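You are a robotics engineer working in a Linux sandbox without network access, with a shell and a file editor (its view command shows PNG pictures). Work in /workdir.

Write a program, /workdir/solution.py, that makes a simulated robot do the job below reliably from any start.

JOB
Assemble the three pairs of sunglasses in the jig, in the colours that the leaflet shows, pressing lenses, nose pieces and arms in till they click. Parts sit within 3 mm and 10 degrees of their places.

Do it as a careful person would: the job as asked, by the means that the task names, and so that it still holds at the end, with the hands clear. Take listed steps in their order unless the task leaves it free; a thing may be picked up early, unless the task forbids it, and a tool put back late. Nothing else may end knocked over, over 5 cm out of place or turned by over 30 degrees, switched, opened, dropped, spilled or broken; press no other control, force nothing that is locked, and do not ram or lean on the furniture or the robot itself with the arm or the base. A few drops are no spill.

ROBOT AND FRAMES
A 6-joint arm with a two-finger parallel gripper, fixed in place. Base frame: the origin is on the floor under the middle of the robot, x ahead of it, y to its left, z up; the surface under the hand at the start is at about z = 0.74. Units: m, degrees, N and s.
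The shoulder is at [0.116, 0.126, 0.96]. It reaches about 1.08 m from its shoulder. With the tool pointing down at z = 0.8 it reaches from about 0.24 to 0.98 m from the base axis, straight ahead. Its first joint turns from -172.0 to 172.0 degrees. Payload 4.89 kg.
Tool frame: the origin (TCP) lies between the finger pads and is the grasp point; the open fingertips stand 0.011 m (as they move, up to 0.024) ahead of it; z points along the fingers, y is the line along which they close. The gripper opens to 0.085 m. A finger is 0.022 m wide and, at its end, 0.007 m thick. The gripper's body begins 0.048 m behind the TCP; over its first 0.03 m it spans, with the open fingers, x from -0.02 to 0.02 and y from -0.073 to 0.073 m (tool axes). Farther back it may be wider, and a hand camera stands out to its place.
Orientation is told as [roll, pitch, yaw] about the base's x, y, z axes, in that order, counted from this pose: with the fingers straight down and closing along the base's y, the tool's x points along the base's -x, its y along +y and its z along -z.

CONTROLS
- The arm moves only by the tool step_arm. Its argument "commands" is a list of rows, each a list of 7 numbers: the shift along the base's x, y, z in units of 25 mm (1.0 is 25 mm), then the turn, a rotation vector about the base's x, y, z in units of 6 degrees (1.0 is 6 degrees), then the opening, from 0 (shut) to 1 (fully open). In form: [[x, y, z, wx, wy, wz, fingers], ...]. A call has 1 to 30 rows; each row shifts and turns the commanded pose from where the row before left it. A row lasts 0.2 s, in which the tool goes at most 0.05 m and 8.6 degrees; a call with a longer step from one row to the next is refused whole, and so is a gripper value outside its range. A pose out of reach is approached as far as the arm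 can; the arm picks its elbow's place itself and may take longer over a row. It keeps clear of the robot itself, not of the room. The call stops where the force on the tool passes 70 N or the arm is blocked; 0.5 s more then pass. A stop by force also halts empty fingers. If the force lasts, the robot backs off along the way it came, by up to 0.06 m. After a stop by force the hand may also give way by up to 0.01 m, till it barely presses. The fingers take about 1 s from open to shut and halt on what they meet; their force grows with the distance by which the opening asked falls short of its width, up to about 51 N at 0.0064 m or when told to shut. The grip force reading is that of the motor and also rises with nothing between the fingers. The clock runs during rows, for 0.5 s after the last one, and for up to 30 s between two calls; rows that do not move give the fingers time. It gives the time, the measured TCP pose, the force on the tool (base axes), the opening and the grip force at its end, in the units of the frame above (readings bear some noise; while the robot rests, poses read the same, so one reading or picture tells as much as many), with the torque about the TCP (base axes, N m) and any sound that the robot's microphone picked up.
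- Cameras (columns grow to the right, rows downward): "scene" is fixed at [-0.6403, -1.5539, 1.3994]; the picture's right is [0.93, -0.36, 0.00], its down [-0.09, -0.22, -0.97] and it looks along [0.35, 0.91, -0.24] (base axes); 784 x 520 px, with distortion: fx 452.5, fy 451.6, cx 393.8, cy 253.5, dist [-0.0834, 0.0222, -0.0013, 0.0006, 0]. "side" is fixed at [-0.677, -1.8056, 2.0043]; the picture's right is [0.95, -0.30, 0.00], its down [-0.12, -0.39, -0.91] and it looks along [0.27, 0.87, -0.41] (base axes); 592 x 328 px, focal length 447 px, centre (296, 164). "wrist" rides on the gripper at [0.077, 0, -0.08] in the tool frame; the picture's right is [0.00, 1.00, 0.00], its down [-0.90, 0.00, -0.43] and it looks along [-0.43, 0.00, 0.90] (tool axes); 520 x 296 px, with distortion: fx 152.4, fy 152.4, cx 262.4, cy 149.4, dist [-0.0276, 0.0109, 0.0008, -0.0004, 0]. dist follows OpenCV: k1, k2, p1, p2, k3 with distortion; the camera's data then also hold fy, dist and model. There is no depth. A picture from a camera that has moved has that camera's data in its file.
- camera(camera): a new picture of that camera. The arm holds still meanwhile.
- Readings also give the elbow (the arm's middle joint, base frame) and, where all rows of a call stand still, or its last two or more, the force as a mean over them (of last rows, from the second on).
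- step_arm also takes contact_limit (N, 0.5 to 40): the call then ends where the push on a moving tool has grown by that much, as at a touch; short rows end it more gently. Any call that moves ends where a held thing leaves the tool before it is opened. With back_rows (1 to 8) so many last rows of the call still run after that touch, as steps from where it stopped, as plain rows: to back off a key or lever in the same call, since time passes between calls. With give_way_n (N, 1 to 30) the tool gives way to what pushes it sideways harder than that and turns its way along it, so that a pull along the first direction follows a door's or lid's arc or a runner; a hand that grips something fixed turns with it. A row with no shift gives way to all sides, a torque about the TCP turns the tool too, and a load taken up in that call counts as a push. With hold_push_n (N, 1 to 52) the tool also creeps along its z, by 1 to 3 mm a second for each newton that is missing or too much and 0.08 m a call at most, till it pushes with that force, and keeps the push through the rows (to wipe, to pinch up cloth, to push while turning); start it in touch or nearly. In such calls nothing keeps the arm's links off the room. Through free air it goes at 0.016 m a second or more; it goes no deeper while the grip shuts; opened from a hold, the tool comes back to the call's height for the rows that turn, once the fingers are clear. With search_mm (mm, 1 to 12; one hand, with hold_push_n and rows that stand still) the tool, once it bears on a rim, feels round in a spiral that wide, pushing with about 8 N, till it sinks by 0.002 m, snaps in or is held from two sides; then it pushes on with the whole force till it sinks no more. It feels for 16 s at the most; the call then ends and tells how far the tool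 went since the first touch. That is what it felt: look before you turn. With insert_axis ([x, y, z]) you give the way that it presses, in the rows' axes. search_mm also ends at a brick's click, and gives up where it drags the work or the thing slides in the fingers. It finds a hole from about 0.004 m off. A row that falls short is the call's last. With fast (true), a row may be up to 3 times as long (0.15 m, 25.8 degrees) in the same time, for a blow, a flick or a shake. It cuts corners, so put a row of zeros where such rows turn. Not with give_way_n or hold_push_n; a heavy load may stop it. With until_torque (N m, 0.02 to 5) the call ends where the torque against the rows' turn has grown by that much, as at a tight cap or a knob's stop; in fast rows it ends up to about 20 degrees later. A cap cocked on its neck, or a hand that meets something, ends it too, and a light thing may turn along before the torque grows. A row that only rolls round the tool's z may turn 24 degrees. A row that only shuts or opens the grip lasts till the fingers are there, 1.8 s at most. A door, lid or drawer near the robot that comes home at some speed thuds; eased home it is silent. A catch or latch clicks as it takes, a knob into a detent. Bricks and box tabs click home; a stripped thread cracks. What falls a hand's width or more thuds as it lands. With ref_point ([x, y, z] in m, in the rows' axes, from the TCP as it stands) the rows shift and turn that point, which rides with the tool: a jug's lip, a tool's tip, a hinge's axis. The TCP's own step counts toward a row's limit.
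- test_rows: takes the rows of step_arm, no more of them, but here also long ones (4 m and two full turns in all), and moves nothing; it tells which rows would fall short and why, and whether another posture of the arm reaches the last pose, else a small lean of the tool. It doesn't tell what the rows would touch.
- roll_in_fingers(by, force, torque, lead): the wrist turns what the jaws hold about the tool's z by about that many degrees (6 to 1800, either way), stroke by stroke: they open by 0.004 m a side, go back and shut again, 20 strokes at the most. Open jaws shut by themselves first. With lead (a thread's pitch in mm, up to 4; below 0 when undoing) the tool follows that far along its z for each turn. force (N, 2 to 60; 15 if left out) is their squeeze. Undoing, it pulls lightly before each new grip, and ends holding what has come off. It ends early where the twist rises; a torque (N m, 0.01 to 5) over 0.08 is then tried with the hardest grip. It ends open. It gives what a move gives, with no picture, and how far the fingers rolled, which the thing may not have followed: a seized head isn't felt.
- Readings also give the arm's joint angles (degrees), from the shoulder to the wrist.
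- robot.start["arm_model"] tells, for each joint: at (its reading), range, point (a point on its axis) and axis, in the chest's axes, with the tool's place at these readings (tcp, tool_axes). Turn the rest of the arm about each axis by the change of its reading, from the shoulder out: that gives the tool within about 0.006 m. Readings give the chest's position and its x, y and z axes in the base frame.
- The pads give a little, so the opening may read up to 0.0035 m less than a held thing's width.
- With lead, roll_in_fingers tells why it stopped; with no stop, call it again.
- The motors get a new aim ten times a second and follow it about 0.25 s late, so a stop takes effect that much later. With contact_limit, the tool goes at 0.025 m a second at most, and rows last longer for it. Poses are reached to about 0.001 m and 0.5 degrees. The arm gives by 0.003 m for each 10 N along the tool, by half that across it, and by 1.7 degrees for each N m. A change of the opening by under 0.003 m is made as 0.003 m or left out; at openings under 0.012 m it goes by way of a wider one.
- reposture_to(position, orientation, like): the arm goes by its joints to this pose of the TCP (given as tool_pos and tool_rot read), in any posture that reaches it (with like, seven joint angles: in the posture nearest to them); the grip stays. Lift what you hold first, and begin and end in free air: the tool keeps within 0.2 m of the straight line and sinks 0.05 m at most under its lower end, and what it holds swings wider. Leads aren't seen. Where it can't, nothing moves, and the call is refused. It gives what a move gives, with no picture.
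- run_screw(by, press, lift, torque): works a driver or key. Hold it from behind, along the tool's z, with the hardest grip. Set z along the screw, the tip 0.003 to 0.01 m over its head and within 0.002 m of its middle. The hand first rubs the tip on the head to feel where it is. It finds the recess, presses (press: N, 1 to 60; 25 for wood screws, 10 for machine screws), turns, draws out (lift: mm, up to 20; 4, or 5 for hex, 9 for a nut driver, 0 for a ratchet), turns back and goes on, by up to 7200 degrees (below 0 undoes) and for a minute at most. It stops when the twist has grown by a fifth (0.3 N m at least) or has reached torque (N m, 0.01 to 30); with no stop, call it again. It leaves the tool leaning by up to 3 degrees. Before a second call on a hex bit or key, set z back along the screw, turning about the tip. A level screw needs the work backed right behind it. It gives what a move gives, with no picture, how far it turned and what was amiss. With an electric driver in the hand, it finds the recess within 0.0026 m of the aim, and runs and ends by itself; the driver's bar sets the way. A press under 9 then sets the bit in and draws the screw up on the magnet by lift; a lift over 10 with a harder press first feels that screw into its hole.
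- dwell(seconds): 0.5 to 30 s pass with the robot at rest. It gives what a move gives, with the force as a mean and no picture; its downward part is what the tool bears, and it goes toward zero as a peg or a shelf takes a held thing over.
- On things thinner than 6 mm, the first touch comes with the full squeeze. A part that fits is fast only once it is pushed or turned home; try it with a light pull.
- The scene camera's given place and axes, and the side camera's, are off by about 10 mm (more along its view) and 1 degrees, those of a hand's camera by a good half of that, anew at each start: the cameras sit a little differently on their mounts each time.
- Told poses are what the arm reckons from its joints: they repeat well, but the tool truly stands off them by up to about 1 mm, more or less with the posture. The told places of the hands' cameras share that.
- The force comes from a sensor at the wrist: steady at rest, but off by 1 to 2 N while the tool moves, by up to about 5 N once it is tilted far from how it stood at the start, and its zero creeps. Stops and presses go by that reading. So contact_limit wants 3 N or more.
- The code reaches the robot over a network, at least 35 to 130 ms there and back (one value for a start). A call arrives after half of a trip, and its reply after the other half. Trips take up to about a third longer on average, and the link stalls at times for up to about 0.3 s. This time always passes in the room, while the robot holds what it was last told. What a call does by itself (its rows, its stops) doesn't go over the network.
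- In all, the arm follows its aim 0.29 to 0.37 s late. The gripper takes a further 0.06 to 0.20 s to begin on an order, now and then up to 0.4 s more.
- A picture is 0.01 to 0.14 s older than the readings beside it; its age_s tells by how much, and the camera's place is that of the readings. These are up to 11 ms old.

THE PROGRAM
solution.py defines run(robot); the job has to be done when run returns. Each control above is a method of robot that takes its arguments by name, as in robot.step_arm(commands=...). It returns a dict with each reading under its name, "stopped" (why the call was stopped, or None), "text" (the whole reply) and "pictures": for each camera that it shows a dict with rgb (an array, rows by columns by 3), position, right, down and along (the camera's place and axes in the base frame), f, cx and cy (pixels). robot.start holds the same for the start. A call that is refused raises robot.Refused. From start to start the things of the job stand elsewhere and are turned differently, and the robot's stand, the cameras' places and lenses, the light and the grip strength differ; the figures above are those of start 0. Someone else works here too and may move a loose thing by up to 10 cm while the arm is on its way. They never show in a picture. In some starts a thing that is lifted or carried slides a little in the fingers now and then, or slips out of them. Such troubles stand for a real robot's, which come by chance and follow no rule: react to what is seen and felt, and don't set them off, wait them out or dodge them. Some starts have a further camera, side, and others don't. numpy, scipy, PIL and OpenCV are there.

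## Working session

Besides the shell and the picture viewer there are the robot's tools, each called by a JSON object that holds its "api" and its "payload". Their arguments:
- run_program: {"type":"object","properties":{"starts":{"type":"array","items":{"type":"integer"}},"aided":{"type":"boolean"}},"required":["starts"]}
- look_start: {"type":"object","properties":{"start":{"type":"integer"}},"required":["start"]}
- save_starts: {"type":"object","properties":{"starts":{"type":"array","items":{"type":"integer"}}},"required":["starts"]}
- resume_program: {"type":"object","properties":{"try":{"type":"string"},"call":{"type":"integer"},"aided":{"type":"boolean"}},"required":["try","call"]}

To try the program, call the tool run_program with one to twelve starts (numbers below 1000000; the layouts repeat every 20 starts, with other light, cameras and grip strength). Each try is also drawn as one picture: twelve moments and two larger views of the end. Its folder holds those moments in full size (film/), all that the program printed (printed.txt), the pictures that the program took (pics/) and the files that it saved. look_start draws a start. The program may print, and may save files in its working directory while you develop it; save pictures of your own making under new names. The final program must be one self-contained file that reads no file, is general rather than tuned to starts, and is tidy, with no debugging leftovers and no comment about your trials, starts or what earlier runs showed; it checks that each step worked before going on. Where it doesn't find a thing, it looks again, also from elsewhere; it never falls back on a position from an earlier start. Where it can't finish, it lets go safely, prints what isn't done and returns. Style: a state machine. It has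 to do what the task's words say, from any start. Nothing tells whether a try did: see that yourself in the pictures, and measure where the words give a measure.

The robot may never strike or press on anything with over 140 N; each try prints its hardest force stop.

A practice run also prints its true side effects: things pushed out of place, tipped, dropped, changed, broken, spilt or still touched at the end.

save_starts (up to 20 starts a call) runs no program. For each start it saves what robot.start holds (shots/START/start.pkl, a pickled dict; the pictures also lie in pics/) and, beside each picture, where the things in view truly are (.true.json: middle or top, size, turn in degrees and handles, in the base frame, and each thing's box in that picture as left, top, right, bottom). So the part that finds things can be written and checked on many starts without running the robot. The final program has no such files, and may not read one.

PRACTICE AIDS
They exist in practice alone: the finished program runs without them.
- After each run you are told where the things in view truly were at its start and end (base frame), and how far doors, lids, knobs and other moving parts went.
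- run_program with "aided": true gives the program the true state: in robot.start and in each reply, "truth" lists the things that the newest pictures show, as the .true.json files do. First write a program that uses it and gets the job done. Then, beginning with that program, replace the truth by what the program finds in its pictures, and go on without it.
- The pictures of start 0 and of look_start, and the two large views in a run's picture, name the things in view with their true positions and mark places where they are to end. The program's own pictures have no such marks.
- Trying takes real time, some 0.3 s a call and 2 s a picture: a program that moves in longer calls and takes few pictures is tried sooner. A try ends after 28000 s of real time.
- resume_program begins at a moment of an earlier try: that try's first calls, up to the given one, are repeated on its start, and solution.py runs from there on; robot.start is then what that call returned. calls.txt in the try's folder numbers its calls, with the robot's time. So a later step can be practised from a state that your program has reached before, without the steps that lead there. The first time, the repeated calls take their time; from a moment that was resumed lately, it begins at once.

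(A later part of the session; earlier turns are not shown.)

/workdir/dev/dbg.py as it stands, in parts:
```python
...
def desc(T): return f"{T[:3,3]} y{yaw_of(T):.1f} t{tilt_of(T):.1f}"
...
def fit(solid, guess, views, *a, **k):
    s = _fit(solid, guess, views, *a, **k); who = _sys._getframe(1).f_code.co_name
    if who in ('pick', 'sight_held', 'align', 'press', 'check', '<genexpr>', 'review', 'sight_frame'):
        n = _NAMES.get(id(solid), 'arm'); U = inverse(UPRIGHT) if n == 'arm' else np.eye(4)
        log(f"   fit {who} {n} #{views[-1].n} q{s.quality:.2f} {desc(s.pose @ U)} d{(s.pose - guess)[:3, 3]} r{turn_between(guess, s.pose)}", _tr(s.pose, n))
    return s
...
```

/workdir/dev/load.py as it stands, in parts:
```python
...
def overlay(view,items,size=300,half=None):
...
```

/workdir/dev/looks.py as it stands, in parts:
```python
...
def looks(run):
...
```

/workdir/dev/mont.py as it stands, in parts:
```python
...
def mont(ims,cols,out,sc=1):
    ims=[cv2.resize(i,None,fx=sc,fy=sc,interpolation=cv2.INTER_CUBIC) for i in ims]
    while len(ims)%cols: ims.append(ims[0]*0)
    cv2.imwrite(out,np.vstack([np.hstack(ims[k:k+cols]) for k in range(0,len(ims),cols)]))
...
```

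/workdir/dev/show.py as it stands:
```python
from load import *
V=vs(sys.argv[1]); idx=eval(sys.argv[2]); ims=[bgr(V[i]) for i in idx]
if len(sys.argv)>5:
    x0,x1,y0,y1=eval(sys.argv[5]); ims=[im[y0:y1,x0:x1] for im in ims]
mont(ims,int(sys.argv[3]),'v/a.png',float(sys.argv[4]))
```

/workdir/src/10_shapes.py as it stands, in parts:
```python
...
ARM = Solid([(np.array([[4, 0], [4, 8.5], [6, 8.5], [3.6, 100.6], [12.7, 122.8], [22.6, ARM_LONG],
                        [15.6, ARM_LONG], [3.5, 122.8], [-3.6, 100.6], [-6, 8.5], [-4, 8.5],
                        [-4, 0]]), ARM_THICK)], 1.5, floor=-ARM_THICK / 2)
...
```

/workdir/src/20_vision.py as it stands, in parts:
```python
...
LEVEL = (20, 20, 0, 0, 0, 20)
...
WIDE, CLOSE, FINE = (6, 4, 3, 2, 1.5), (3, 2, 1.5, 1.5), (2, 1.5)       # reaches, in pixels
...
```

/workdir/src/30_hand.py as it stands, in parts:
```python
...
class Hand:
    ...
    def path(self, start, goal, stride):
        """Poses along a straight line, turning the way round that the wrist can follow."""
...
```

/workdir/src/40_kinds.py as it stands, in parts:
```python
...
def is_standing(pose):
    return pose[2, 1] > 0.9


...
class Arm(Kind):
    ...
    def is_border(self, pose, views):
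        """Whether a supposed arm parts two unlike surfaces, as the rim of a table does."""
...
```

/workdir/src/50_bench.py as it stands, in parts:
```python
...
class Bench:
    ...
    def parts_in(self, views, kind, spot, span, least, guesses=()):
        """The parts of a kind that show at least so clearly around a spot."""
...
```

```bash
cd /workdir && grep -n "look #.*nose" -A3 runs/039_start110/log.txt | grep -v "^--" | grep -E "look|q0" | cut -c1-170 | head -120
```

```text
37:   look #34 nose piece [655.5  30.  740.1] 130 
38-       [11.9 11.6 10.7] q0.58 [736.3  79.  746.5] y87.1 t66.3 | true-est [-131.3  130.2   -4. ] y-114.0 t0
39:   look #37 nose piece [742.9  82.8 749. ] 24
40:   look #38 nose piece [655.5  30.  740.1] 130
41:   look #39 nose piece [655.5  30.  740.1] 130 
42-       [13.3 12.3 12.5] q0.56 [603.9  64.2 753. ] y-29.9 t0.0 | true-est [-85.4  87.9 -12.5] y45.0 t0 
43-       [9.  8.6 7.9] q0.56 [646.1  68.9 753. ] y149.4 t0.0 | true-est [-37.7 138.1 -12.5] y-114.0 t0
44:   look #42 nose piece [600.5  58.4 757.5] 24
45:   look #45 nose piece [649.5  74.6 757.5] 24
46:   look #46 nose piece [675.6  50.  740.1] 130 
47-       [11.5 11.2 10.5] q0.57 [646.6  68.  753. ] y149.4 t0.0 | true-est [-38.2 139.  -12.5] y-114.0 t0 
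48-       [9.8 9.6 8.6] q0.53 [738.8  79.7 748.2] y83.7 t78.5 | true-est [-134.   129.6   -5.2] y-114.0 t0
49:   look #49 nose piece [650.   73.7 757.5] 24
50:   look #52 nose piece [745.7  83.4 750.1] 24
51:   look #53 nose piece [505.6  50.4 740.1] 130 
52-       [7.2 7.3 7.2] q0.79 [510.3 151.  740.1] y45.4 t0.0 | true-est [-0.3 -0.1  0.4] y45.0 t0
53:   look #56 nose piece [515.1 146.4 744.6] 24 
54-       [4.3 4.3 4. ] q0.80 [509.9 151.3 739.9] y44.9 t0.1 | true-est [ 0.1 -0.4  0.6] y45.0 t0
55:   look #57 nose piece [ 675.2 -130.   740.1] 130
56:   look #58 nose piece [845.6  49.6 740.1] 130
57:   look #59 nose piece [676.  230.  740.1] 130 
58-       [11.4 11.8 11.7] q0.83 [618.6 210.1 740.1] y-112.9 t0.1 | true-est [-0.2  0.2  0.4] y-114.0 t0
59:   look #62 nose piece [612.5 212.6 744.6] 24 
60-       [3.1 3.  2.9] q0.77 [618.7 210.3 739.6] y-113.3 t0.2 | true-est [-0.3 -0.1  0.9] y-114.0 t0
61:   look #63 nose piece [ 505.2 -129.6  740.1] 130 
62-       [10.5 10.7 10.8] q0.56 [ 535.9 -207.9  755.4] y-179.1 t59.0 | true-est [-16.9 346.8  -8.8] y45.0 t0
63:   look #66 nose piece [ 532.  -201.2  753.8] 24
64:   look #67 nose piece [ 845.2 -130.4  740.1] 130 
65-       [5. 6. 5.] q0.58 [ 781.6 -205.3  745.8] y-5.8 t90.0 | true-est [-270.4  358.7   -1.5] y45.0 t0
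66:   look #70 nose piece [ 785.4 -212.4  746.5] 24 
67-       [3.3 4.1 3.4] q0.67 [ 782.1 -200.7  745.4] y6.4 t59.5 | true-est [-271.7  353.6   -0.9] y45.0 t0
301:   look #135 nose piece [514.6 146.6 744.4] 24 
302-       [4.3 4.3 4. ] q0.81 [510.  151.4 740. ] y44.8 t0.2 | true-est [ 0.  -0.5  0.5] y45.0 t0
327:   look #144 nose piece [612.6 212.9 744.1] 24 
328-       [3.1 3.  2.9] q0.76 [618.7 210.2 739.6] y-113.6 t0.3 | true-est [-0.3 -0.   0.9] y-114.0 t0
347:   look #150 nose piece [ 786.7 -207.3  745.9] 24 
348-       [3.3 4.1 3.4] q0.71 [ 782.  -198.7  745.7] y6.6 t59.5 | true-est [-43.6  36.6  13.9] y-90.0 t0
353:   look #153 nose piece [ 786.6 -205.2  746.2] 24 
354-       [2.8 3.5 2.8] q0.67 [ 782.2 -197.3  745.7] y5.9 t59.3 | true-est [-43.7  35.2  13.8] y-90.0 t0
359:   look #156 nose piece [ 786.7 -203.9  746.3] 24
364:   look #158 nose piece [ 786.7 -203.9  746.3] 130 
365-       [4.8 5.9 5. ] q0.54 [ 780.7 -210.8  745.8] y-2.0 t90.0 | true-est [-42.   48.9  13.5] y-90.0 t0
366:   look #161 nose piece [ 785.  -217.5  746.5] 24 
367-       [2.8 3.5 2.8] q0.67 [ 781.3 -198.6  746.8] y7.6 t59.2 | true-est [-43.1  36.4  12.9] y-90.0 t0
370:   look #164 nose piece [ 786.  -205.1  747.2] 24 
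371-       [2.8 3.5 2.8] q0.66 [ 781.5 -194.4  747. ] y7.2 t59.1 | true-est [-43.2  32.3  12.6] y-90.0 t0 
372-       [4.  4.8 4. ] q0.59 [ 781.2 -217.   745.8] y5.3 t63.2 | true-est [-42.9  54.9  14.1] y-90.0 t0
375:   look #167 nose piece [ 785.8 -223.6  746. ] 24
378:   look #170 nose piece [ 786.2 -200.9  747.4] 24
383:   look #172 nose piece [ 786.2 -200.9  747.4] 130 
384-       [4.7 5.6 4.8] q0.65 [ 779.1 -228.6  752.5] y6.5 t77.2 | true-est [-41.1  65.5  10.5] y-90.0 t0
385:   look #175 nose piece [ 784.1 -234.2  749.7] 24 
386-       [2.7 3.3 2.7] q0.65 [ 781.6 -201.   746.1] y5.6 t59.1 | true-est [-43.2  38.9  13.3] y-90.0 t0
389:   look #178 nose piece [ 786.1 -207.6  746.8] 24
394:   look #180 nose piece [ 786.1 -207.6  746.8] 130 
395-       [5.  5.9 5. ] q0.58 [ 789.1 -241.3  745.8] y179.3 t89.9 | true-est [-41.7  65.3  13.5] y-90.0 t0
396:   look #183 nose piece [ 784.7 -234.7  746.5] 24 
397-       [2.7 3.3 2.7] q0.65 [ 780.8 -199.5  748.1] y8.2 t59.0 | true-est [-42.6  37.3  11.7] y-90.0 t0
400:   look #186 nose piece [ 785.5 -205.9  748.4] 24 
401-       [2.7 3.3 2.7] q0.71 [ 780.8 -198.   748.3] y8.0 t58.9 | true-est [-42.5  35.8  11.6] y-90.0 t0
406:   look #189 nose piece [ 785.5 -204.5  748.6] 24
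411:   look #191 nose piece [ 785.5 -204.5  748.6] 130 
412-       [4.7 5.7 4.9] q0.61 [ 778.  -225.   755.1] y4.8 t81.2 | true-est [-39.9  62.1   7.4] y-90.0 t0
413:   look #194 nose piece [ 782.9 -230.8  752.7] 24 
414-       [2.3 2.8 2.3] q0.67 [ 782.1 -207.4  744.6] y3.7 t60.3 | true-est [-43.4  45.4  14.5] y-90.0 t0
417:   look #197 nose piece [ 786.4 -214.1  745.6] 24
422:   look #199 nose piece [ 786.4 -214.1  745.6] 130 
423-       [5.1 6.3 5.4] q0.65 [ 780.3 -216.9  749.5] y0.5 t70.1 | true-est [-41.5  55.   10.2] y-90.0 t0
424:   look #202 nose piece [ 784.5 -223.7  749.9] 24 
425-       [2.7 3.4 2.8] q0.66 [ 781.7 -203.6  746. ] y4.6 t59.7 | true-est [-43.2  41.6  13.3] y-90.0 t0
428:   look #205 nose piece [ 786.1 -210.3  746.8] 24 
429-       [2.7 3.4 2.8] q0.74 [ 781.7 -199.3  746. ] y5.4 t59.7 | true-est [-43.2  37.2  13.2] y-90.0 t0
434:   look #208 nose piece [ 786.2 -205.9  746.9] 24 
435-       [3.  3.7 3. ] q0.68 [ 781.7 -197.4  746.1] y5.2 t59.5 | true-est [-43.2  35.3  13.2] y-90.0 t0 
436-       [2.9 3.4 2.8] q0.60 [ 778.9 -218.6  751.3] y0.2 t65.4 | true-est [-40.   56.7   7.6] y-90.0 t0
441:   look #211 nose piece [ 783.  -225.4  752.4] 24 
442-       [4.4 5.2 4.3] q0.59 [ 780.8 -231.9  750.2] y-3.1 t84.9 | true-est [-41.9  70.    8.2] y-90.0 t0
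445:   look #214 nose piece [ 786.2 -204.   746.9] 24 
446-       [3.1 3.8 3.1] q0.72 [ 781.9 -196.8  746.1] y5.2 t59.4 | true-est [-43.4  34.7  13.1] y-90.0 t0
449:   look #217 nose piece [ 786.3 -203.4  746.9] 24 
450-       [4.1 4.9 4.2] q0.68 [ 781.4 -204.5  746.2] y3.8 t60.9 | true-est [-42.8  42.5  12.9] y-90.0 t0
455:   look #220 nose piece [ 785.8 -211.1  747.2] 24 
456-       [3.1 3.7 3.1] q0.61 [ 781.7 -204.   746.1] y3.1 t60.8 | true-est [-43.   42.1  12.9] y-90.0 t0
459:   look #223 nose piece [ 784.9 -238.6  751.7] 24
462:   look #226 nose piece [ 786.  -210.7  747.2] 24
467:   look #228 nose piece [ 786.  -210.7  747.2] 130 
468-       [4.9 6.  5.1] q0.66 [ 779.1 -229.1  752.1] y6.6 t75.2 | true-est [-41.1  66.2  10.5] y-90.0 t0
469:   look #231 nose piece [ 784.  -234.9  749.7] 24 
470-       [3.3 4.  3.3] q0.66 [ 780.8 -201.8  747.7] y7.4 t59.3 | true-est [-42.6  39.7  12. ] y-90.0 t0
473:   look #234 nose piece [ 785.5 -208.3  748.1] 24 
474-       [3.3 4.  3.3] q0.72 [ 780.8 -198.9  747.8] y7.5 t59.4 | true-est [-42.6  36.8  11.9] y-90.0 t0
```

```bash
cd /workdir && grep -n "^\[" runs/039_start110/log.txt | awk -F'[][]' '{split($2,a,"s"); if (a[1]>1380) print}' | grep -vE "choose" | cut -c1-70 | head -70
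```

```text
502:[1384s c989] plan black arm of pair 3
504:[1384s c989] pick black arm of pair 3
507:[1404s c996] gauge black arm of pair 3
510:[1406s c997] recover black arm of pair 3
512:[1409s c999] search black arm of pair 3
558:[1709s c1170] search white arm of pair 1
568:[1764s c1202] search black arm of pair 3
616:[2086s c1383] search white arm of pair 1
624:[2129s c1406] search black arm of pair 3
678:[2491s c1614] search white arm of pair 1
690:[2565s c1655] search black arm of pair 3
738:[2881s c1835] search white arm of pair 1
752:[2970s c1885] search black arm of pair 3
802:[3304s c2073] search white arm of pair 1
814:[3378s c2115] search black arm of pair 3
```

```bash
cd /workdir && sed -n '1,36p;490,625p' runs/039_start110/log.txt | cut -c1-150
```

```text
[0s c0] survey 
[5s c3] calibrate 
   grip 0.0 -> 0.0 28.2N [ 613.6 -164.3  810.5] y-0.4 t0.1 [ 0.6 -0.4 -0.9]
   feel True [ 611.9 -164.8  774. ] y-0.4 t0.1 [ 0.8 -0.5  0.8] 
[40s c22] take_stock 
   look #14 arm [ 649.8 -549.7  850.1] 130 
      red [5.3 2.5 1.8] q1.06 [ 549.  -549.9  745.1] y-144.4 t89.0 | true-est [ 0.3 -1.1  0.8] y0.0 t2 
      red [6.3 3.3 2.4] q0.99 [ 669.7 -550.3  745.1] y177.8 t90.0 | true-est [ 0.5 -0.7  0.8] y0.0 t2 
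      black [2.1 2.8 1.9] q0.97 [ 588.8 -550.   745.1] y-150.7 t89.1 | true-est [ 0.7 -0.9  0.8] y0.0 t2 
      black [2.2 2.6 1.8] q0.93 [ 710.9 -550.5  745.1] y150.1 t89.1 | true-est [-0.3 -0.4  0.8] y0.0 t2 
      white [10.7 10.4  9. ] q0.93 [ 749.9 -549.4  745.1] y-177.6 t89.9 | true-est [ 0.  -0.1  1. ] y0.0 t2 
      white [9.6 8.9 7.2] q0.85 [ 629.9 -549.   745.1] y-177.9 t89.9 | true-est [ 0.1 -1.2  0.9] y0.0 t2
   look #16 lens [ 649.6 -404.9  762.1] 130 
      brown [5.  2.8 1. ] q0.92 [ 595.3 -448.   749.4] y81.0 t0.0 | true-est [-0.3 -0.  -0.4] y-98.0 t0 
      blue [ 2.1  5.2 11.2] q0.90 [ 735.2 -438.   763.4] y88.6 t0.0 | true-est [-0.2  1.  -0.4] y-90.0 t0 
      green [1.8 4.1 2.2] q0.90 [ 654.8 -442.6  763.4] y89.5 t0.0 | true-est [ 0.2  0.6 -0.4] y-89.0 t0 
      blue [1.7 4.3 9.3] q0.87 [ 649.  -373.6  763.4] y84.8 t0.0 | true-est [-0.  -0.4 -0.4] y-95.0 t0 
      green [2.5 4.7 2.5] q0.85 [ 558.1 -363.6  763.4] y95.8 t0.0 | true-est [-1.1 -0.4 -0.4] y-84.0 t0 
      brown [5.7 3.3 1.2] q0.79 [ 735.3 -372.4  763.4] y91.0 t0.0 | true-est [-0.3  0.4 -0.4] y-90.0 t0
   look #17 frame [655.5  30.  740.1] 130 
      white [9.8 9.5 8.7] q0.95 [714.6  69.1 740.1] y174.5 t0.0 | true-est [-0.6 -0.1  0.4] y175.0 t0 
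      red [9.6 2.5 2.8] q0.90 [540.7  39.3 740.1] y-149.7 t0.0 | true-est [-0.7 -0.3  0.4] y-150.0 t0
   look #20 frame [714.6  69.1 742.4] 24 
      white [8.3 8.  7.3] q0.84 [714.1  68.9 740.1] y174.6 t0.0 | true-est [-0.1  0.1  0.4] y175.0 t0
   look #23 frame [540.7  39.3 742.4] 24 
      red [6.  1.3 1.3] q0.82 [540.4  39.  740.1] y-149.9 t0.0 | true-est [-0.4 -0.   0.4] y-150.0 t0
   look #24 frame [655.5  30.  740.1] 130
   look #25 frame [655.5  30.  740.1] 130
   look #26 frame [675.6  50.  740.1] 130
   look #27 frame [505.6  50.4 740.1] 130
   look #28 frame [ 675.2 -130.   740.1] 130
   look #29 frame [845.6  49.6 740.1] 130
   look #30 frame [676.  230.  740.1] 130 
      black [1.  1.  0.8] q0.91 [770.1 222.9 740.1] y-179.4 t0.0 | true-est [-0.1  0.1  0.4] y-179.0 t0
   look #33 frame [770.1 222.9 742.4] 24 
      black [0.9 0.8 0.7] q0.81 [770.1 223.  740.1] y-179.4 t0.0 | true-est [-0.1 -0.   0.4] y-179.0 t0
[1359s c971] align red arm of pair 2
   fit align frame #238 q0.69 [ 654.9 -168.4  750.8] y-90.0 t0.0 d[-0.2  1.2  0. ] r[0.  0.  0.1] | true-est [ 0.1 -0.6 -0.3] y-90.0 t0
[1362s c974] set_in red arm of pair 2
   feel True [ 661.5 -101.4  874.2] y-0.1 t0.6 [-0.2 -0.4  1.3] miss [ 0.4 -0.5  1.4]
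   !! heard: snap [ 661.6 -101.1  873. ] y-0.1 t0.7 [-1.8 -1.2  6.6] 4.0
   push (5, 12) None [ 661.5 -101.2  873. ] y-0.1 t0.6 peak [-1.8 -1.2  6.6] miss [ 0.2 -0.5  0.2] 
   push (54.0, 6) None [ 661.6 -101.2  873. ] y-0.1 t0.6 peak [-0.9 -0.9  0.8] miss [ 0.3 -0.5  0.2] 
[1375s c984] check red arm of pair 2
[1375s c984] choose red arm of pair 2
[1375s c984] locate black arm of pair 3
   look #240 arm [ 589.4 -560.   813.1] 24 
      black [2.4 2.7 1.9] q0.92 [ 589.9 -548.9  745.1] y178.5 t89.9 | true-est [ 0.2 -0.7  1. ] y0.0 t2
[1384s c989] plan black arm of pair 3
   grip [  2. 119.   0.] y116.6 t90.0 4.0 17 0.0 True False take [ 589.7 -556.2  863.9] y89.9 t2.6
[1384s c989] pick black arm of pair 3
   feel False [ 591.  -555.4  863.8] y89.9 t2.7 [-0.2 -1.2  0.9] miss [-157.4 -451.8   84.8]
   grip 0.0 -> 4.0 34.6N [ 590.8 -555.4  863.8] y89.9 t2.7 [-0.3 -1.   1. ]
[1404s c996] gauge black arm of pair 3
   !! stopped in row 7: the held thing left the tool; the commanded pose is now the measured one [ 587.7 -443.3  913.3] y50.6 t1.5 [ 0.1 -1.1  0.5] 0.
   SETBACK a move was stopped: stopped in row 7: the held thing left the tool; the commanded pose is now the measured one
[1406s c997] recover black arm of pair 3
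[1409s c999] choose black arm of pair 3
[1409s c999] search black arm of pair 3
   look #242 arm [ 587.7 -443.3  740.1] 130 
      black [3.  3.2 2.9] q0.76 [ 582.6 -510.5  742.1] y107.4 t0.0 | true-est [ 0.1 -0.1 -0.1] y148.0 t90
   look #245 arm [ 519.9 -538.8  742.1] 24
   look #246 arm [ 504.9 -489.4  740.1] 130 
      black [1.9 1.8 1.8] q0.75 [ 583.2 -511.2  742.1] y107.1 t0.0 | true-est [-0.3  0.3 -0.1] y148.0 t90
   look #249 arm [ 520.3 -539.2  742.1] 24
   look #250 arm [ 674.9 -489.6  740.1] 130
   look #251 arm [ 505.  -309.4  740.1] 130
   look #252 arm [ 675.  -309.6  740.1] 130
   look #254 arm [ 649.8 -549.7  850.1] 130
   look #256 arm [ 649.8 -549.7  850.1] 130
   look #258 arm [ 649.8 -549.7  850.1] 130
   look #259 arm [ 504.7 -669.4  740.1] 130
   look #260 arm [ 674.7 -669.6  740.1] 130
   look #261 arm [ 844.9 -489.7  740.1] 130
   look #262 arm [ 505.2 -129.4  740.1] 130
   look #263 arm [ 675.2 -129.6  740.1] 130
   look #264 arm [ 844.7 -669.7  740.1] 130
   look #265 arm [ 964.9 -489.8  740.1] 130
   look #266 arm [ 845.2 -129.7  740.1] 130
   look #267 arm [ 964.7 -669.8  740.1] 130
   look #268 arm [505.3  50.6 740.1] 130
   look #269 arm [675.3  50.4 740.1] 130
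   look #270 arm [845.3  50.3 740.1] 130
   look #271 arm [965.3  50.2 740.1] 130
   look #272 arm [505.5 230.6 740.1] 130
   look #273 arm [675.5 230.4 740.1] 130
   look #274 arm [845.5 230.3 740.1] 130
   look #275 arm [965.5 230.2 740.1] 130
   look #276 arm [505.6 410.6 740.1] 130
   look #277 arm [675.6 410.4 740.1] 130
   look #278 arm [845.6 410.3 740.1] 130
   look #279 arm [965.6 410.2 740.1] 130
   look #281 arm [ 504.9 -489.4  740.1] 130 
      black [1.7 1.6 1.6] q0.69 [ 583.3 -511.1  742.1] y107.0 t0.0 | true-est [-0.5  0.1 -0.1] y148.0 t90
   look #284 arm [ 520.5 -539.   742.1] 24
   look #286 arm [ 674.9 -489.6  740.1] 130
   look #288 arm [ 505.  -309.4  740.1] 130
   look #290 arm [ 675.  -309.6  740.1] 130
   look #292 arm [ 504.7 -669.4  740.1] 130 
      black [2.1 2.  2.1] q0.69 [ 583.5 -510.9  742.1] y107.2 t0.0 | true-est [-0.7  0.1 -0.1] y148.0 t90
   look #295 arm [ 520.8 -539.   742.1] 24
   look #297 arm [ 674.7 -669.6  740.1] 130
   cpu 100
[1709s c1170] choose black arm of pair 3
[1709s c1170] search white arm of pair 1
   look #299 arm [ 587.7 -443.3  740.1] 130
   look #300 arm [ 504.9 -489.4  740.1] 130 
      black [1.4 1.4 1.3] q0.75 [ 583.3 -511.5  742.1] y107.0 t0.0 | true-est [-0.4  0.5 -0.1] y148.0 t90
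   look #303 arm [ 520.5 -539.4  742.1] 24
   look #304 arm [ 674.9 -489.6  740.1] 130 
      red [7.6 3.2 2.7] q0.62 [ 714.5 -651.9  744.4] y20.0 t23.7 | true-est [ 9.1 29.2 42.2] y0.0 t2
   look #307 arm [ 700.9 -590.3  771.8] 24
   cpu 19
[1764s c1202] choose white arm of pair 1
[1764s c1202] search black arm of pair 3
   look #309 arm [ 587.7 -443.3  740.1] 130 
      black [2.8 3.1 2.7] q0.71 [ 581.8 -511.2  742.4] y107.7 t2.4 | true-est [0.6 1.  1.1] y148.0 t90
   look #312 arm [ 519.4 -539.9  740.9] 24
   look #313 arm [ 504.9 -489.4  740.1] 130 
      black [1.8 1.7 1.7] q0.76 [ 583.3 -511.4  742.1] y107.1 t0.0 | true-est [-0.5  0.5 -0.1] y148.0 t90
   look #316 arm [ 520.5 -539.4  742.1] 24
   look #317 arm [ 674.9 -489.6  740.1] 130 
      red [7.2 2.9 2.6] q0.61 [ 719.3 -673.2  743. ] y18.0 t18.3 | true-est [18.7 53.1 49.5] y0.0 t2
   look #320 arm [ 691.4 -614.2  764.5] 24
   look #321 arm [ 505.  -309.4  740.1] 130
   look #322 arm [ 675.  -309.6  740.1] 130
   look #324 arm [ 649.8 -549.7  850.1] 130
   look #326 arm [ 649.8 -549.7  850.1] 130
   look #328 arm [ 649.8 -549.7  850.1] 130
   look #329 arm [ 504.7 -669.4  740.1] 130
   look #330 arm [ 674.7 -669.6  740.1] 130
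   look #331 arm [ 844.9 -489.7  740.1] 130
   look #332 arm [ 505.2 -129.4  740.1] 130
   look #333 arm [ 675.2 -129.6  740.1] 130
   look #334 arm [ 844.7 -669.7  740.1] 130
   look #335 arm [ 964.9 -489.8  740.1] 130
   look #336 arm [ 845.2 -129.7  740.1] 130
   look #337 arm [ 964.7 -669.8  740.1] 130
   look #338 arm [505.3  50.6 740.1] 130
   look #339 arm [675.3  50.4 740.1] 130
   look #340 arm [845.3  50.3 740.1] 130
   look #341 arm [965.3  50.2 740.1] 130
   look #342 arm [505.5 230.6 740.1] 130
   look #343 arm [675.5 230.4 740.1] 130
   look #344 arm [845.5 230.3 740.1] 130
   look #345 arm [965.5 230.2 740.1] 130
   look #346 arm [505.6 410.6 740.1] 130
   look #347 arm [675.6 410.4 740.1] 130
   look #348 arm [845.6 410.3 740.1] 130
   look #349 arm [965.6 410.2 740.1] 130
   look #351 arm [ 504.9 -489.4  740.1] 130 
      black [1.8 1.7 1.7] q0.69 [ 583.2 -511.2  742.1] y107.0 t0.0 | true-est [-0.3  0.2 -0.1] y148.0 t90
   look #354 arm [ 520.3 -539.1  742.1] 24
   look #356 arm [ 674.9 -489.6  740.1] 130
   look #358 arm [ 505.  -309.4  740.1] 130
   look #360 arm [ 675.  -309.6  740.1] 130
   look #362 arm [ 504.7 -669.4  740.1] 130 
      black [2.2 2.1 2.1] q0.68 [ 583.3 -510.7  742.1] y107.2 t0.0 | true-est [-0.5 -0.1 -0.1] y148.0 t90
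   look #365 arm [ 520.6 -538.8  742.1] 24
   look #367 arm [ 674.7 -669.6  740.1] 130
   cpu 106
[2086s c1383] choose black arm of pair 3
[2086s c1383] search white arm of pair 1
   look #369 arm [ 587.7 -443.3  740.1] 130
   look #370 arm [ 504.9 -489.4  740.1] 130 
      black [1.9 1.9 1.9] q0.74 [ 582.9 -511.1  742.1] y107.1 t0.0 | true-est [-0.   0.2 -0.1] y148.0 t90
   look #373 arm [ 520.1 -539.1  742.1] 24
   look #374 arm [ 674.9 -489.6  740.1] 130
   cpu 14
[2129s c1406] choose white arm of pair 1
[2129s c1406] search black arm of pair 3
   look #376 arm [ 587.7 -443.3  740.1] 130 
```

```bash
cd /workdir && python dev/show.py 039_start110 "[67,68,69,70,148,149]" 2 1.25
```

```text
(no output)
```

View /workdir/v/a.png

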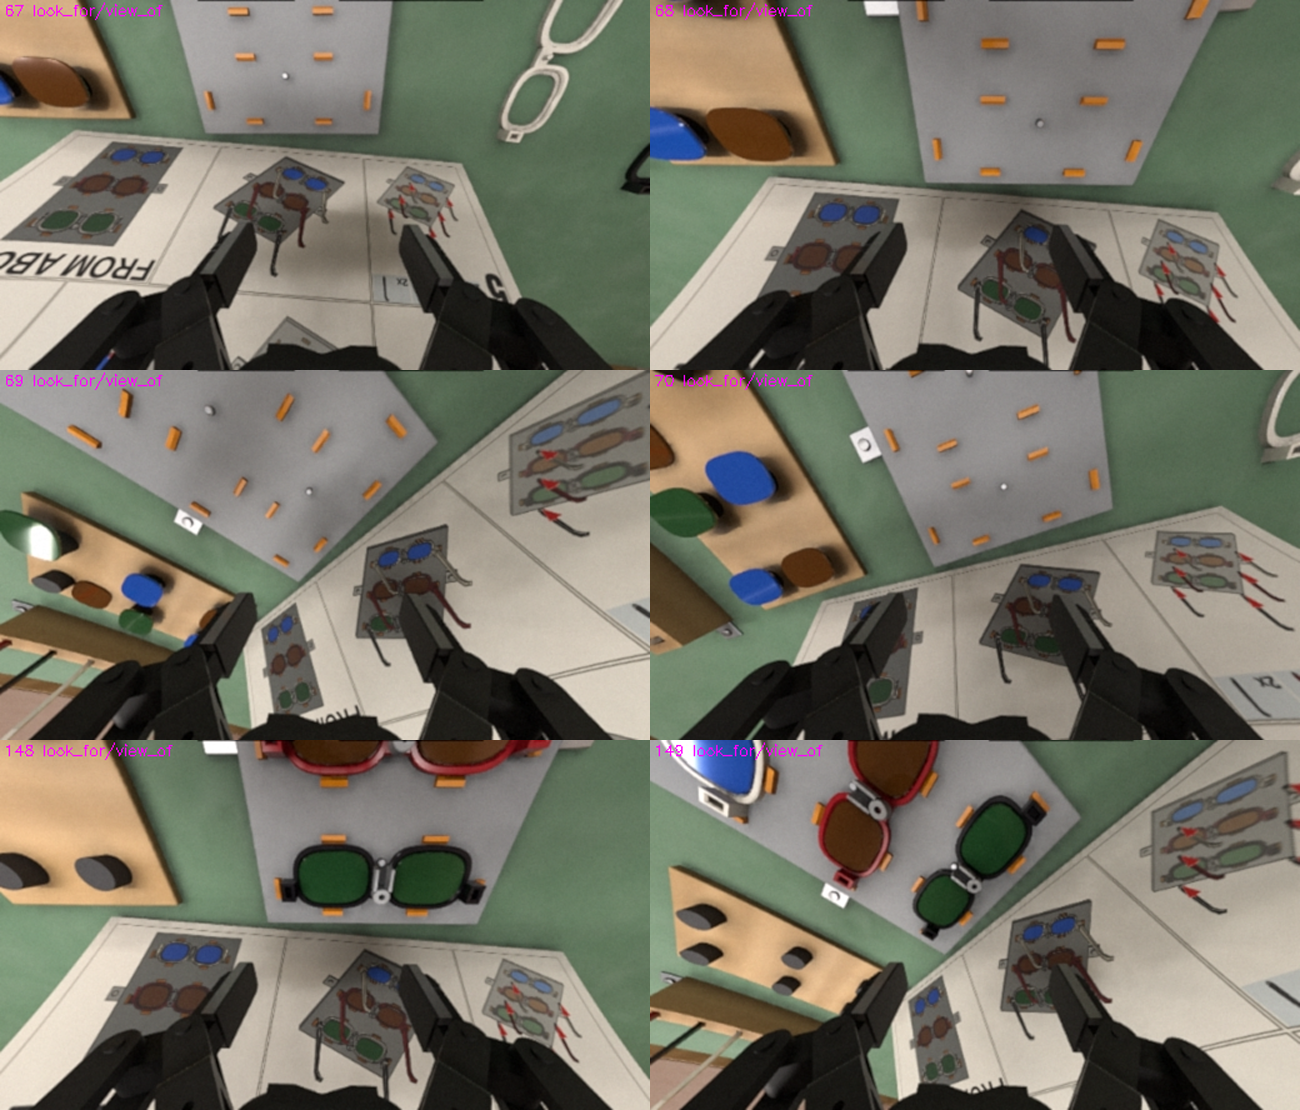

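```bash
cd /workdir && cat dev/looks.py dev/reg.py dev/why.py dev/ov.py dev/q.py; python dev/show.py 039_start110 "[241,242,243,244,245,246]" 2 1.25
```

```text
# replays the looks of a run: yields (bench, kind, spot, span, views)
from load import *
import re
def looks(run):
    run=glob.glob(f'/workdir/runs/{run}')[0].split('/')[-1]
    S=shots(run); call=0; last=-1; A=None; Ac=None
    for l in open(f'/workdir/runs/{run}/log.txt'):
        m=re.match(r'\[\d+s c(\d+)\]',l)
        if m: call=int(m[1])
        m=re.match(r'   look #(\d+) ([a-z ]+) \[(.*?)\] (\d+)',l)
        if m:
            n=int(m[1]); kind=[k for k in KINDS if k.name==m[2]][0]; i=n
            while i-1>last and S[i-1]['tag']==S[n]['tag']: i-=1
            last=n
            if Ac!=call: A=machine(run,call); Ac=call
            V=[]
            for k in range(i,n+1):
                s=S[k]; v=View(s['pic'],tool_of(s),s['opening']*1000,s['corr']); v.truth=s['truth']; v.n=k; V.append(v)
            if A.bench.board is None: vars(A.bench).update({k:v for k,v in states(run)[-1]['bench'].items() if k in('board','rack','leaflet')})
            yield A.bench,kind,np.array(m[3].split(),float),int(m[4]),V
CEN={'nose piece':[0,-7,4.5],'frame':[0,0,6.5],'arm':[8.4,68.3,0],'lens':[0,0,0]}
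def truth_of(kind,pose,V):
    T=[t for t in things(V) if kind.name in t['name']]; c=apply(pose,CEN[kind.name])
    return min([(np.linalg.norm(t['c']-c),t['name'],t['tilt']) for t in T],default=(999,'',0))
# reg.py kind runs... : replays looks, reports true parts missed and phantoms
from looks import *
tot=miss=ph=0; cpu=[]
for run in sys.argv[2:]:
  done=set()
  for b,k,spot,span,views in looks(run):
    if not k.name.startswith(sys.argv[1]): continue
    T=[t for t in things(views) if k.name in t['name'] and np.linalg.norm(t['c'][:2]-spot[:2])<span*0.9
       and not any(p.fitted and p.kind is k and np.linalg.norm(apply(p.pose,CEN[k.name])-t['c'])<4 for p in b.parts)]
    key=(len(views),span,tuple(sorted(tuple(t['centre']) for t in T)),round(yaw_of(views[-1].tool)/20),tuple(np.round(spot[:2]/60)))
    if not T or key in done: continue
    done.add(key); t0=time.process_time()
    P=b.parts_in(views,k,spot,span,k.least_quality-0.08*(span>50)); cpu.append(time.process_time()-t0)
    for t in T:
        tot+=1; e=[(np.linalg.norm(apply(p.pose,CEN[k.name])-t['c']),round(p.quality,2),round(tilt_of(p.pose))) for p in P]; e=min(e,default=(99,0,0))
        tl=min(t['tilt'],180-t['tilt'])
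        if e[0]>(20 if span>50 else 3 if k is not ARMS else 9) or (span<50 and k is not ARMS and abs(e[2]-tl)>(5 if tl else 0.8)): miss+=1; print(run,views[-1].n,len(views),span,'MISS',t['name'],t['c'],t['tilt'],np.round(e,2))
    for p in P:
        if span<50 and truth_of(k,p.pose,views)[0]>12 and np.linalg.norm(p.middle()-spot)<40: ph+=1; print(run,views[-1].n,len(views),span,'PHANTOM',p.colour(),round(p.quality,2),desc(p.pose))
print('total',tot,'missed',miss,'phantoms',ph,'cpu',np.mean(cpu).round(1),np.max(cpu).round(1))
from load import *
A=machine(sys.argv[1],int(sys.argv[2])); b,h=A.bench,A.hand
print(A.task,desc(A.part.pose))
C=Bench.clear; import collections; why=collections.Counter(); n=[0]
names={id(v):k for k,v in globals().items() if isinstance(v,Solid)}
def clear(self,tool,opening,margin,but=None,load=()):
    r=C(self,tool,opening,margin,but,load)
    if not r:
        O=self.obstacles; obs=O(but); bad=[]
        self.obstacles=lambda but:[]
        if not C(self,tool,opening,margin,but,load): bad=['table']
        else:
          for o in obs:
            self.obstacles=lambda but:[o]
            if not C(self,tool,opening,margin,but,load): bad.append(names[id(o[0])]+str(o[1][:2,3].round()))
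        del self.obstacles
        why[(margin,*bad)]+=1
    return r
Bench.clear=clear
R_=Hand.reaches
def reaches(s,g):
    r=R_(s,g)
    if not r: why['roll',round(s.wrist_roll(g))]+=1
    return r
Hand.reaches=reaches
t=time.time(); print(A.plan().__name__, time.time()-t, A.grip and (desc(A.part.pose@A.grip.tool),A.grip.cost)); print(*why.most_common(12),sep='\n')
# ov.py run call idx : overlays the current part at a state on views
from load import *
A=machine(sys.argv[1],int(sys.argv[2])); S=shots(sys.argv[1]); P=A.part.pose; print(P)
ims=[]
for i in eval(sys.argv[3]):
    s=S[i]; v=View(s['pic'],tool_of(s),s['opening']*1000,s['corr'])
    ims.append(overlay(v,[(A.part.kind.solid,P)],size=400,half=float(sys.argv[4]) if len(sys.argv)>4 else None))
mont(ims,len(ims),'v/a.png',1)
# q.py kind runs : best quality in close looks, true vs phantom
from looks import *
for run in sys.argv[2:]:
  tr,ph=[],[]
  for b,k,spot,span,views in looks(run):
    if not k.name.startswith(sys.argv[1]) or span>50: continue
    for p in b.parts_in(views,k,spot,span,0.3):
        e=truth_of(k,p.pose,views)[0]
        (tr if e<4 else ph).append((round(float(p.quality),2),views[-1].n,int(e)))
  print(run,'true',[t[0] for t in sorted(tr)[:8]],'phantom',sorted(ph)[::-1][:4])
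```

View /workdir/v/a.png

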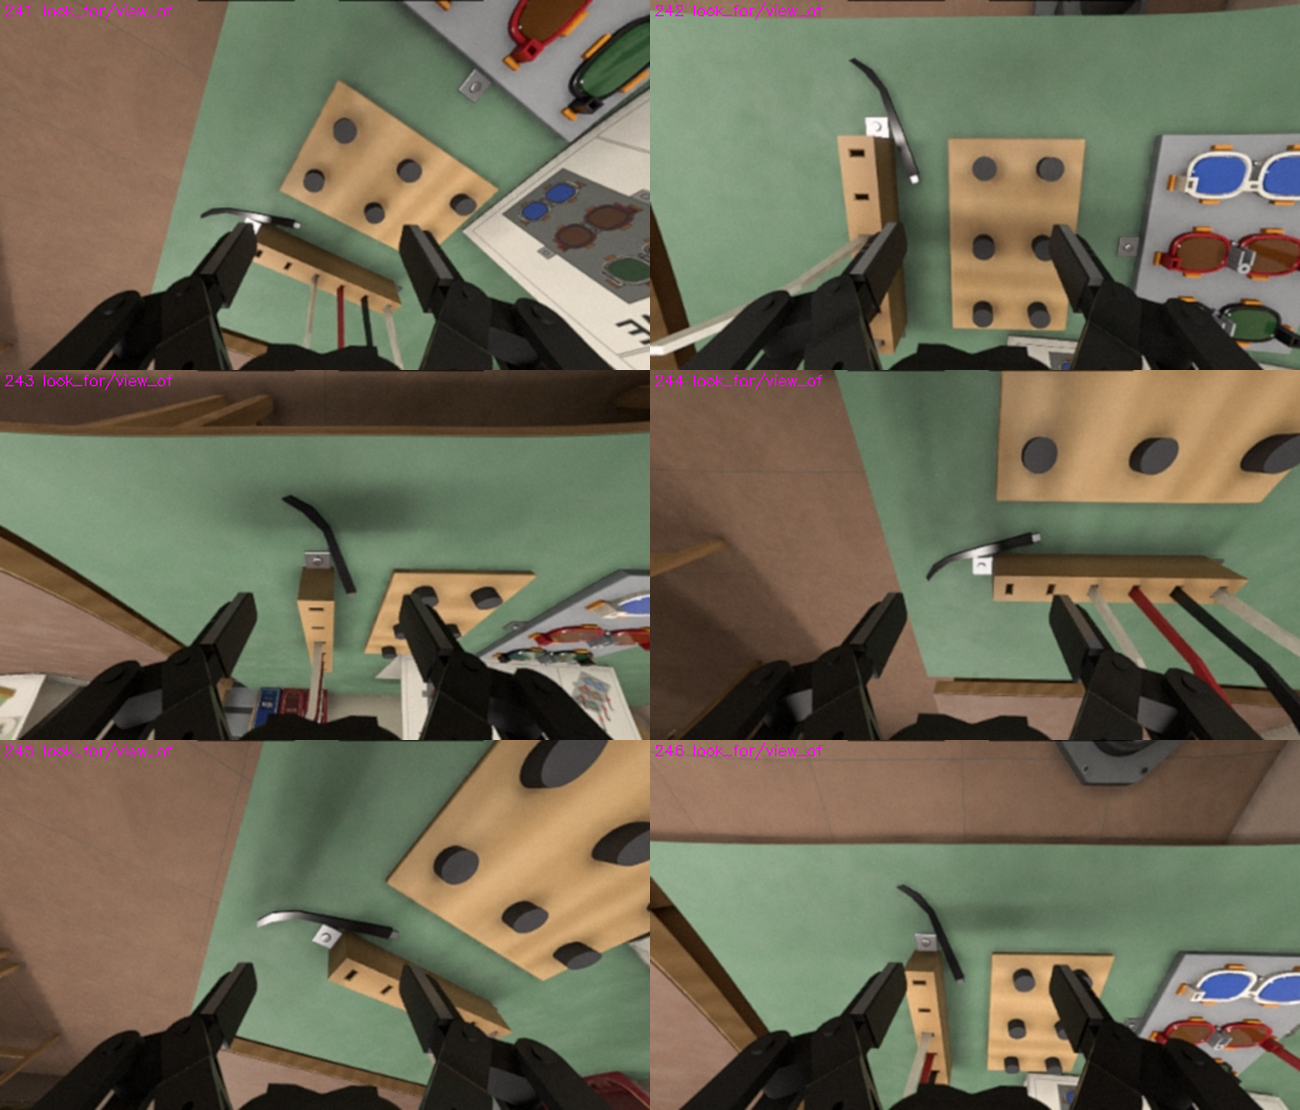

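```bash
cd /workdir && cat > dev/t1.py <<'EOF'
from looks import *
for b,k,spot,span,views in looks('039_start110'):
    if views[-1].n==242: P=b.parts_in(views,k,spot,span,0.6); P=[p for p in P if not is_standing(p.pose)]; print([(p.quality,desc(p.pose)) for p in P])
    if views[-1].n==245:
        g=P[0].pose
        s=fit(ARM,g,views,LEVEL,CLOSE); print('plain',s.quality,desc(s.pose),[fit(ARM,s.pose,[v],LEVEL,(1.5,)).quality for v in views],k.is_border(s.pose,views))
        Q=b.parts_in(views,k,spot,span,0.3,[g]); print([(p.quality,desc(p.pose)) for p in Q])
        s=fit(ARM,g,views,LEVEL,CLOSE); print('disc',s.quality,desc(s.pose),[fit(ARM,s.pose,[v],LEVEL,(1.5,)).quality for v in views])
        mont([overlay(v,[(ARM,s.pose)],size=430) for v in views],3,'v/a.png',1); break
EOF
python dev/t1.py
```

```text
[(np.float64(0.7639904810770198), '[ 582.56 -510.47  742.1 ] yaw 107.4 tilt 0.0')]
plain 0.8261968695447617 [ 583.51 -511.38  742.1 ] yaw 106.9 tilt 0.0 [np.float64(0.8959437307946861), np.float64(0.803285753238963), np.float64(0.7943704037532114)] True
[(np.float64(0.6565053461592613), '[ 583.5  -511.39  742.1 ] yaw 106.9 tilt 0.0'), (np.float64(0.4000957300239476), '[ 550.81 -549.73  745.13] yaw 60.9 tilt 87.2')]
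disc 0.8064854268345591 [ 583.5  -511.39  742.1 ] yaw 106.9 tilt 0.0 [np.float64(0.8775556672278677), np.float64(0.7808086460938717), np.float64(0.7762593077342694)]
```

View /workdir/v/a.png

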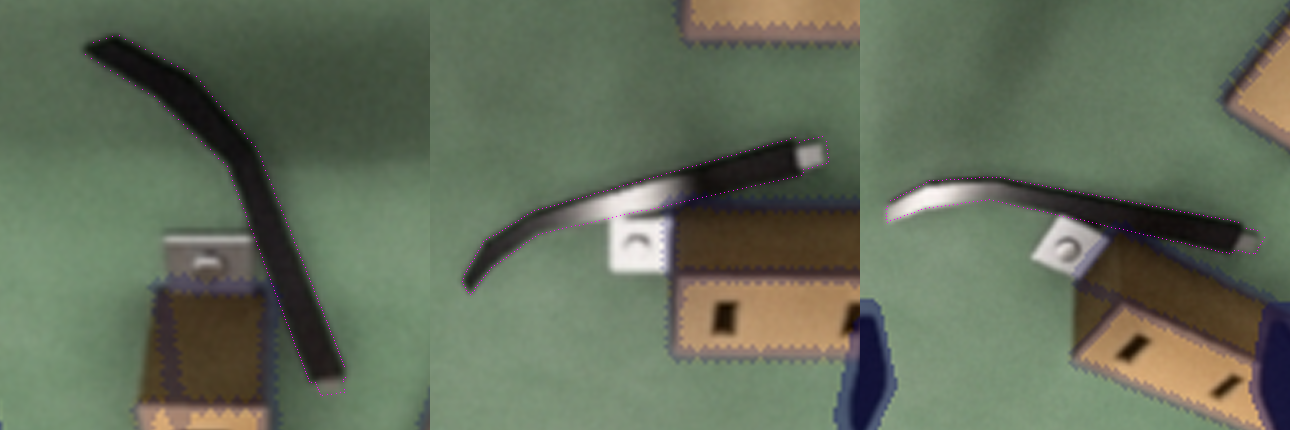

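```bash
cd /workdir && sed -n '606,626p;1104,1120p' runs/038_start115/calls.txt | tr '\n' '|'; cat dev/mont.py; python - <<'EOF'
import cv2,sys
sys.path.insert(0,'dev')
from mont import mont
r='runs/038_start115/pics/%03d_wrist.png'
ims=[]
for n in (608,613,623,626,1106,1111,1264,1282,1298):
    im=cv2.imread(r%n)[0:260,110:410].copy(); cv2.putText(im,str(n),(3,12),0,0.45,(255,0,255),1); ims.append(im)
mont(ims,3,'v/a.png',1.45)
EOF
```

```text
606 880.0 s step_arm|607 880.0 s camera|608 883.1 s step_arm|609 883.1 s camera|610 885.9 s step_arm|611 886.0 s camera|612 890.2 s step_arm|613 890.2 s camera|614 895.6 s step_arm|615 895.7 s camera|616 899.3 s step_arm|617 899.3 s camera|618 903.8 s step_arm|619 903.9 s camera|620 906.3 s step_arm|621 906.4 s camera|622 910.5 s step_arm|623 910.6 s camera|624 912.7 s step_arm|625 916.4 s step_arm|626 916.4 s camera|1104 1682.7 s step_arm|1105 1684.4 s step_arm|1106 1684.5 s camera|1107 1686.8 s step_arm|1108 1689.5 s step_arm|1109 1689.5 s camera|1110 1693.1 s step_arm|1111 1694.2 s step_arm|1112 1694.3 s camera|1113 1695.2 s step_arm|1114 1697.1 s step_arm|1115 1697.2 s camera|1116 1701.1 s step_arm|1117 1702.0 s step_arm|1118 1702.1 s camera|1119 1703.1 s step_arm|1120 1705.2 s step_arm|import sys,pickle,cv2,numpy as np
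def mont(ims,cols,out,sc=1):
    ims=[cv2.resize(i,None,fx=sc,fy=sc,interpolation=cv2.INTER_CUBIC) for i in ims]
    while len(ims)%cols: ims.append(ims[0]*0)
    cv2.imwrite(out,np.vstack([np.hstack(ims[k:k+cols]) for k in range(0,len(ims),cols)]))
if __name__=='__main__':
    S=pickle.load(open(sys.argv[1]+'/shots.pkl','rb'))
    idx=eval(sys.argv[2]); ims=[]
    for i in idx:
        im=S[i]['pic']['rgb'][...,::-1].copy(); cv2.putText(im,f"{i} {S[i]['tag']}",(3,12),0,0.4,(255,0,255),1); ims.append(im)
    mont(ims,int(sys.argv[3]),sys.argv[5] if len(sys.argv)>5 else 'v/a.png',float(sys.argv[4]))
```

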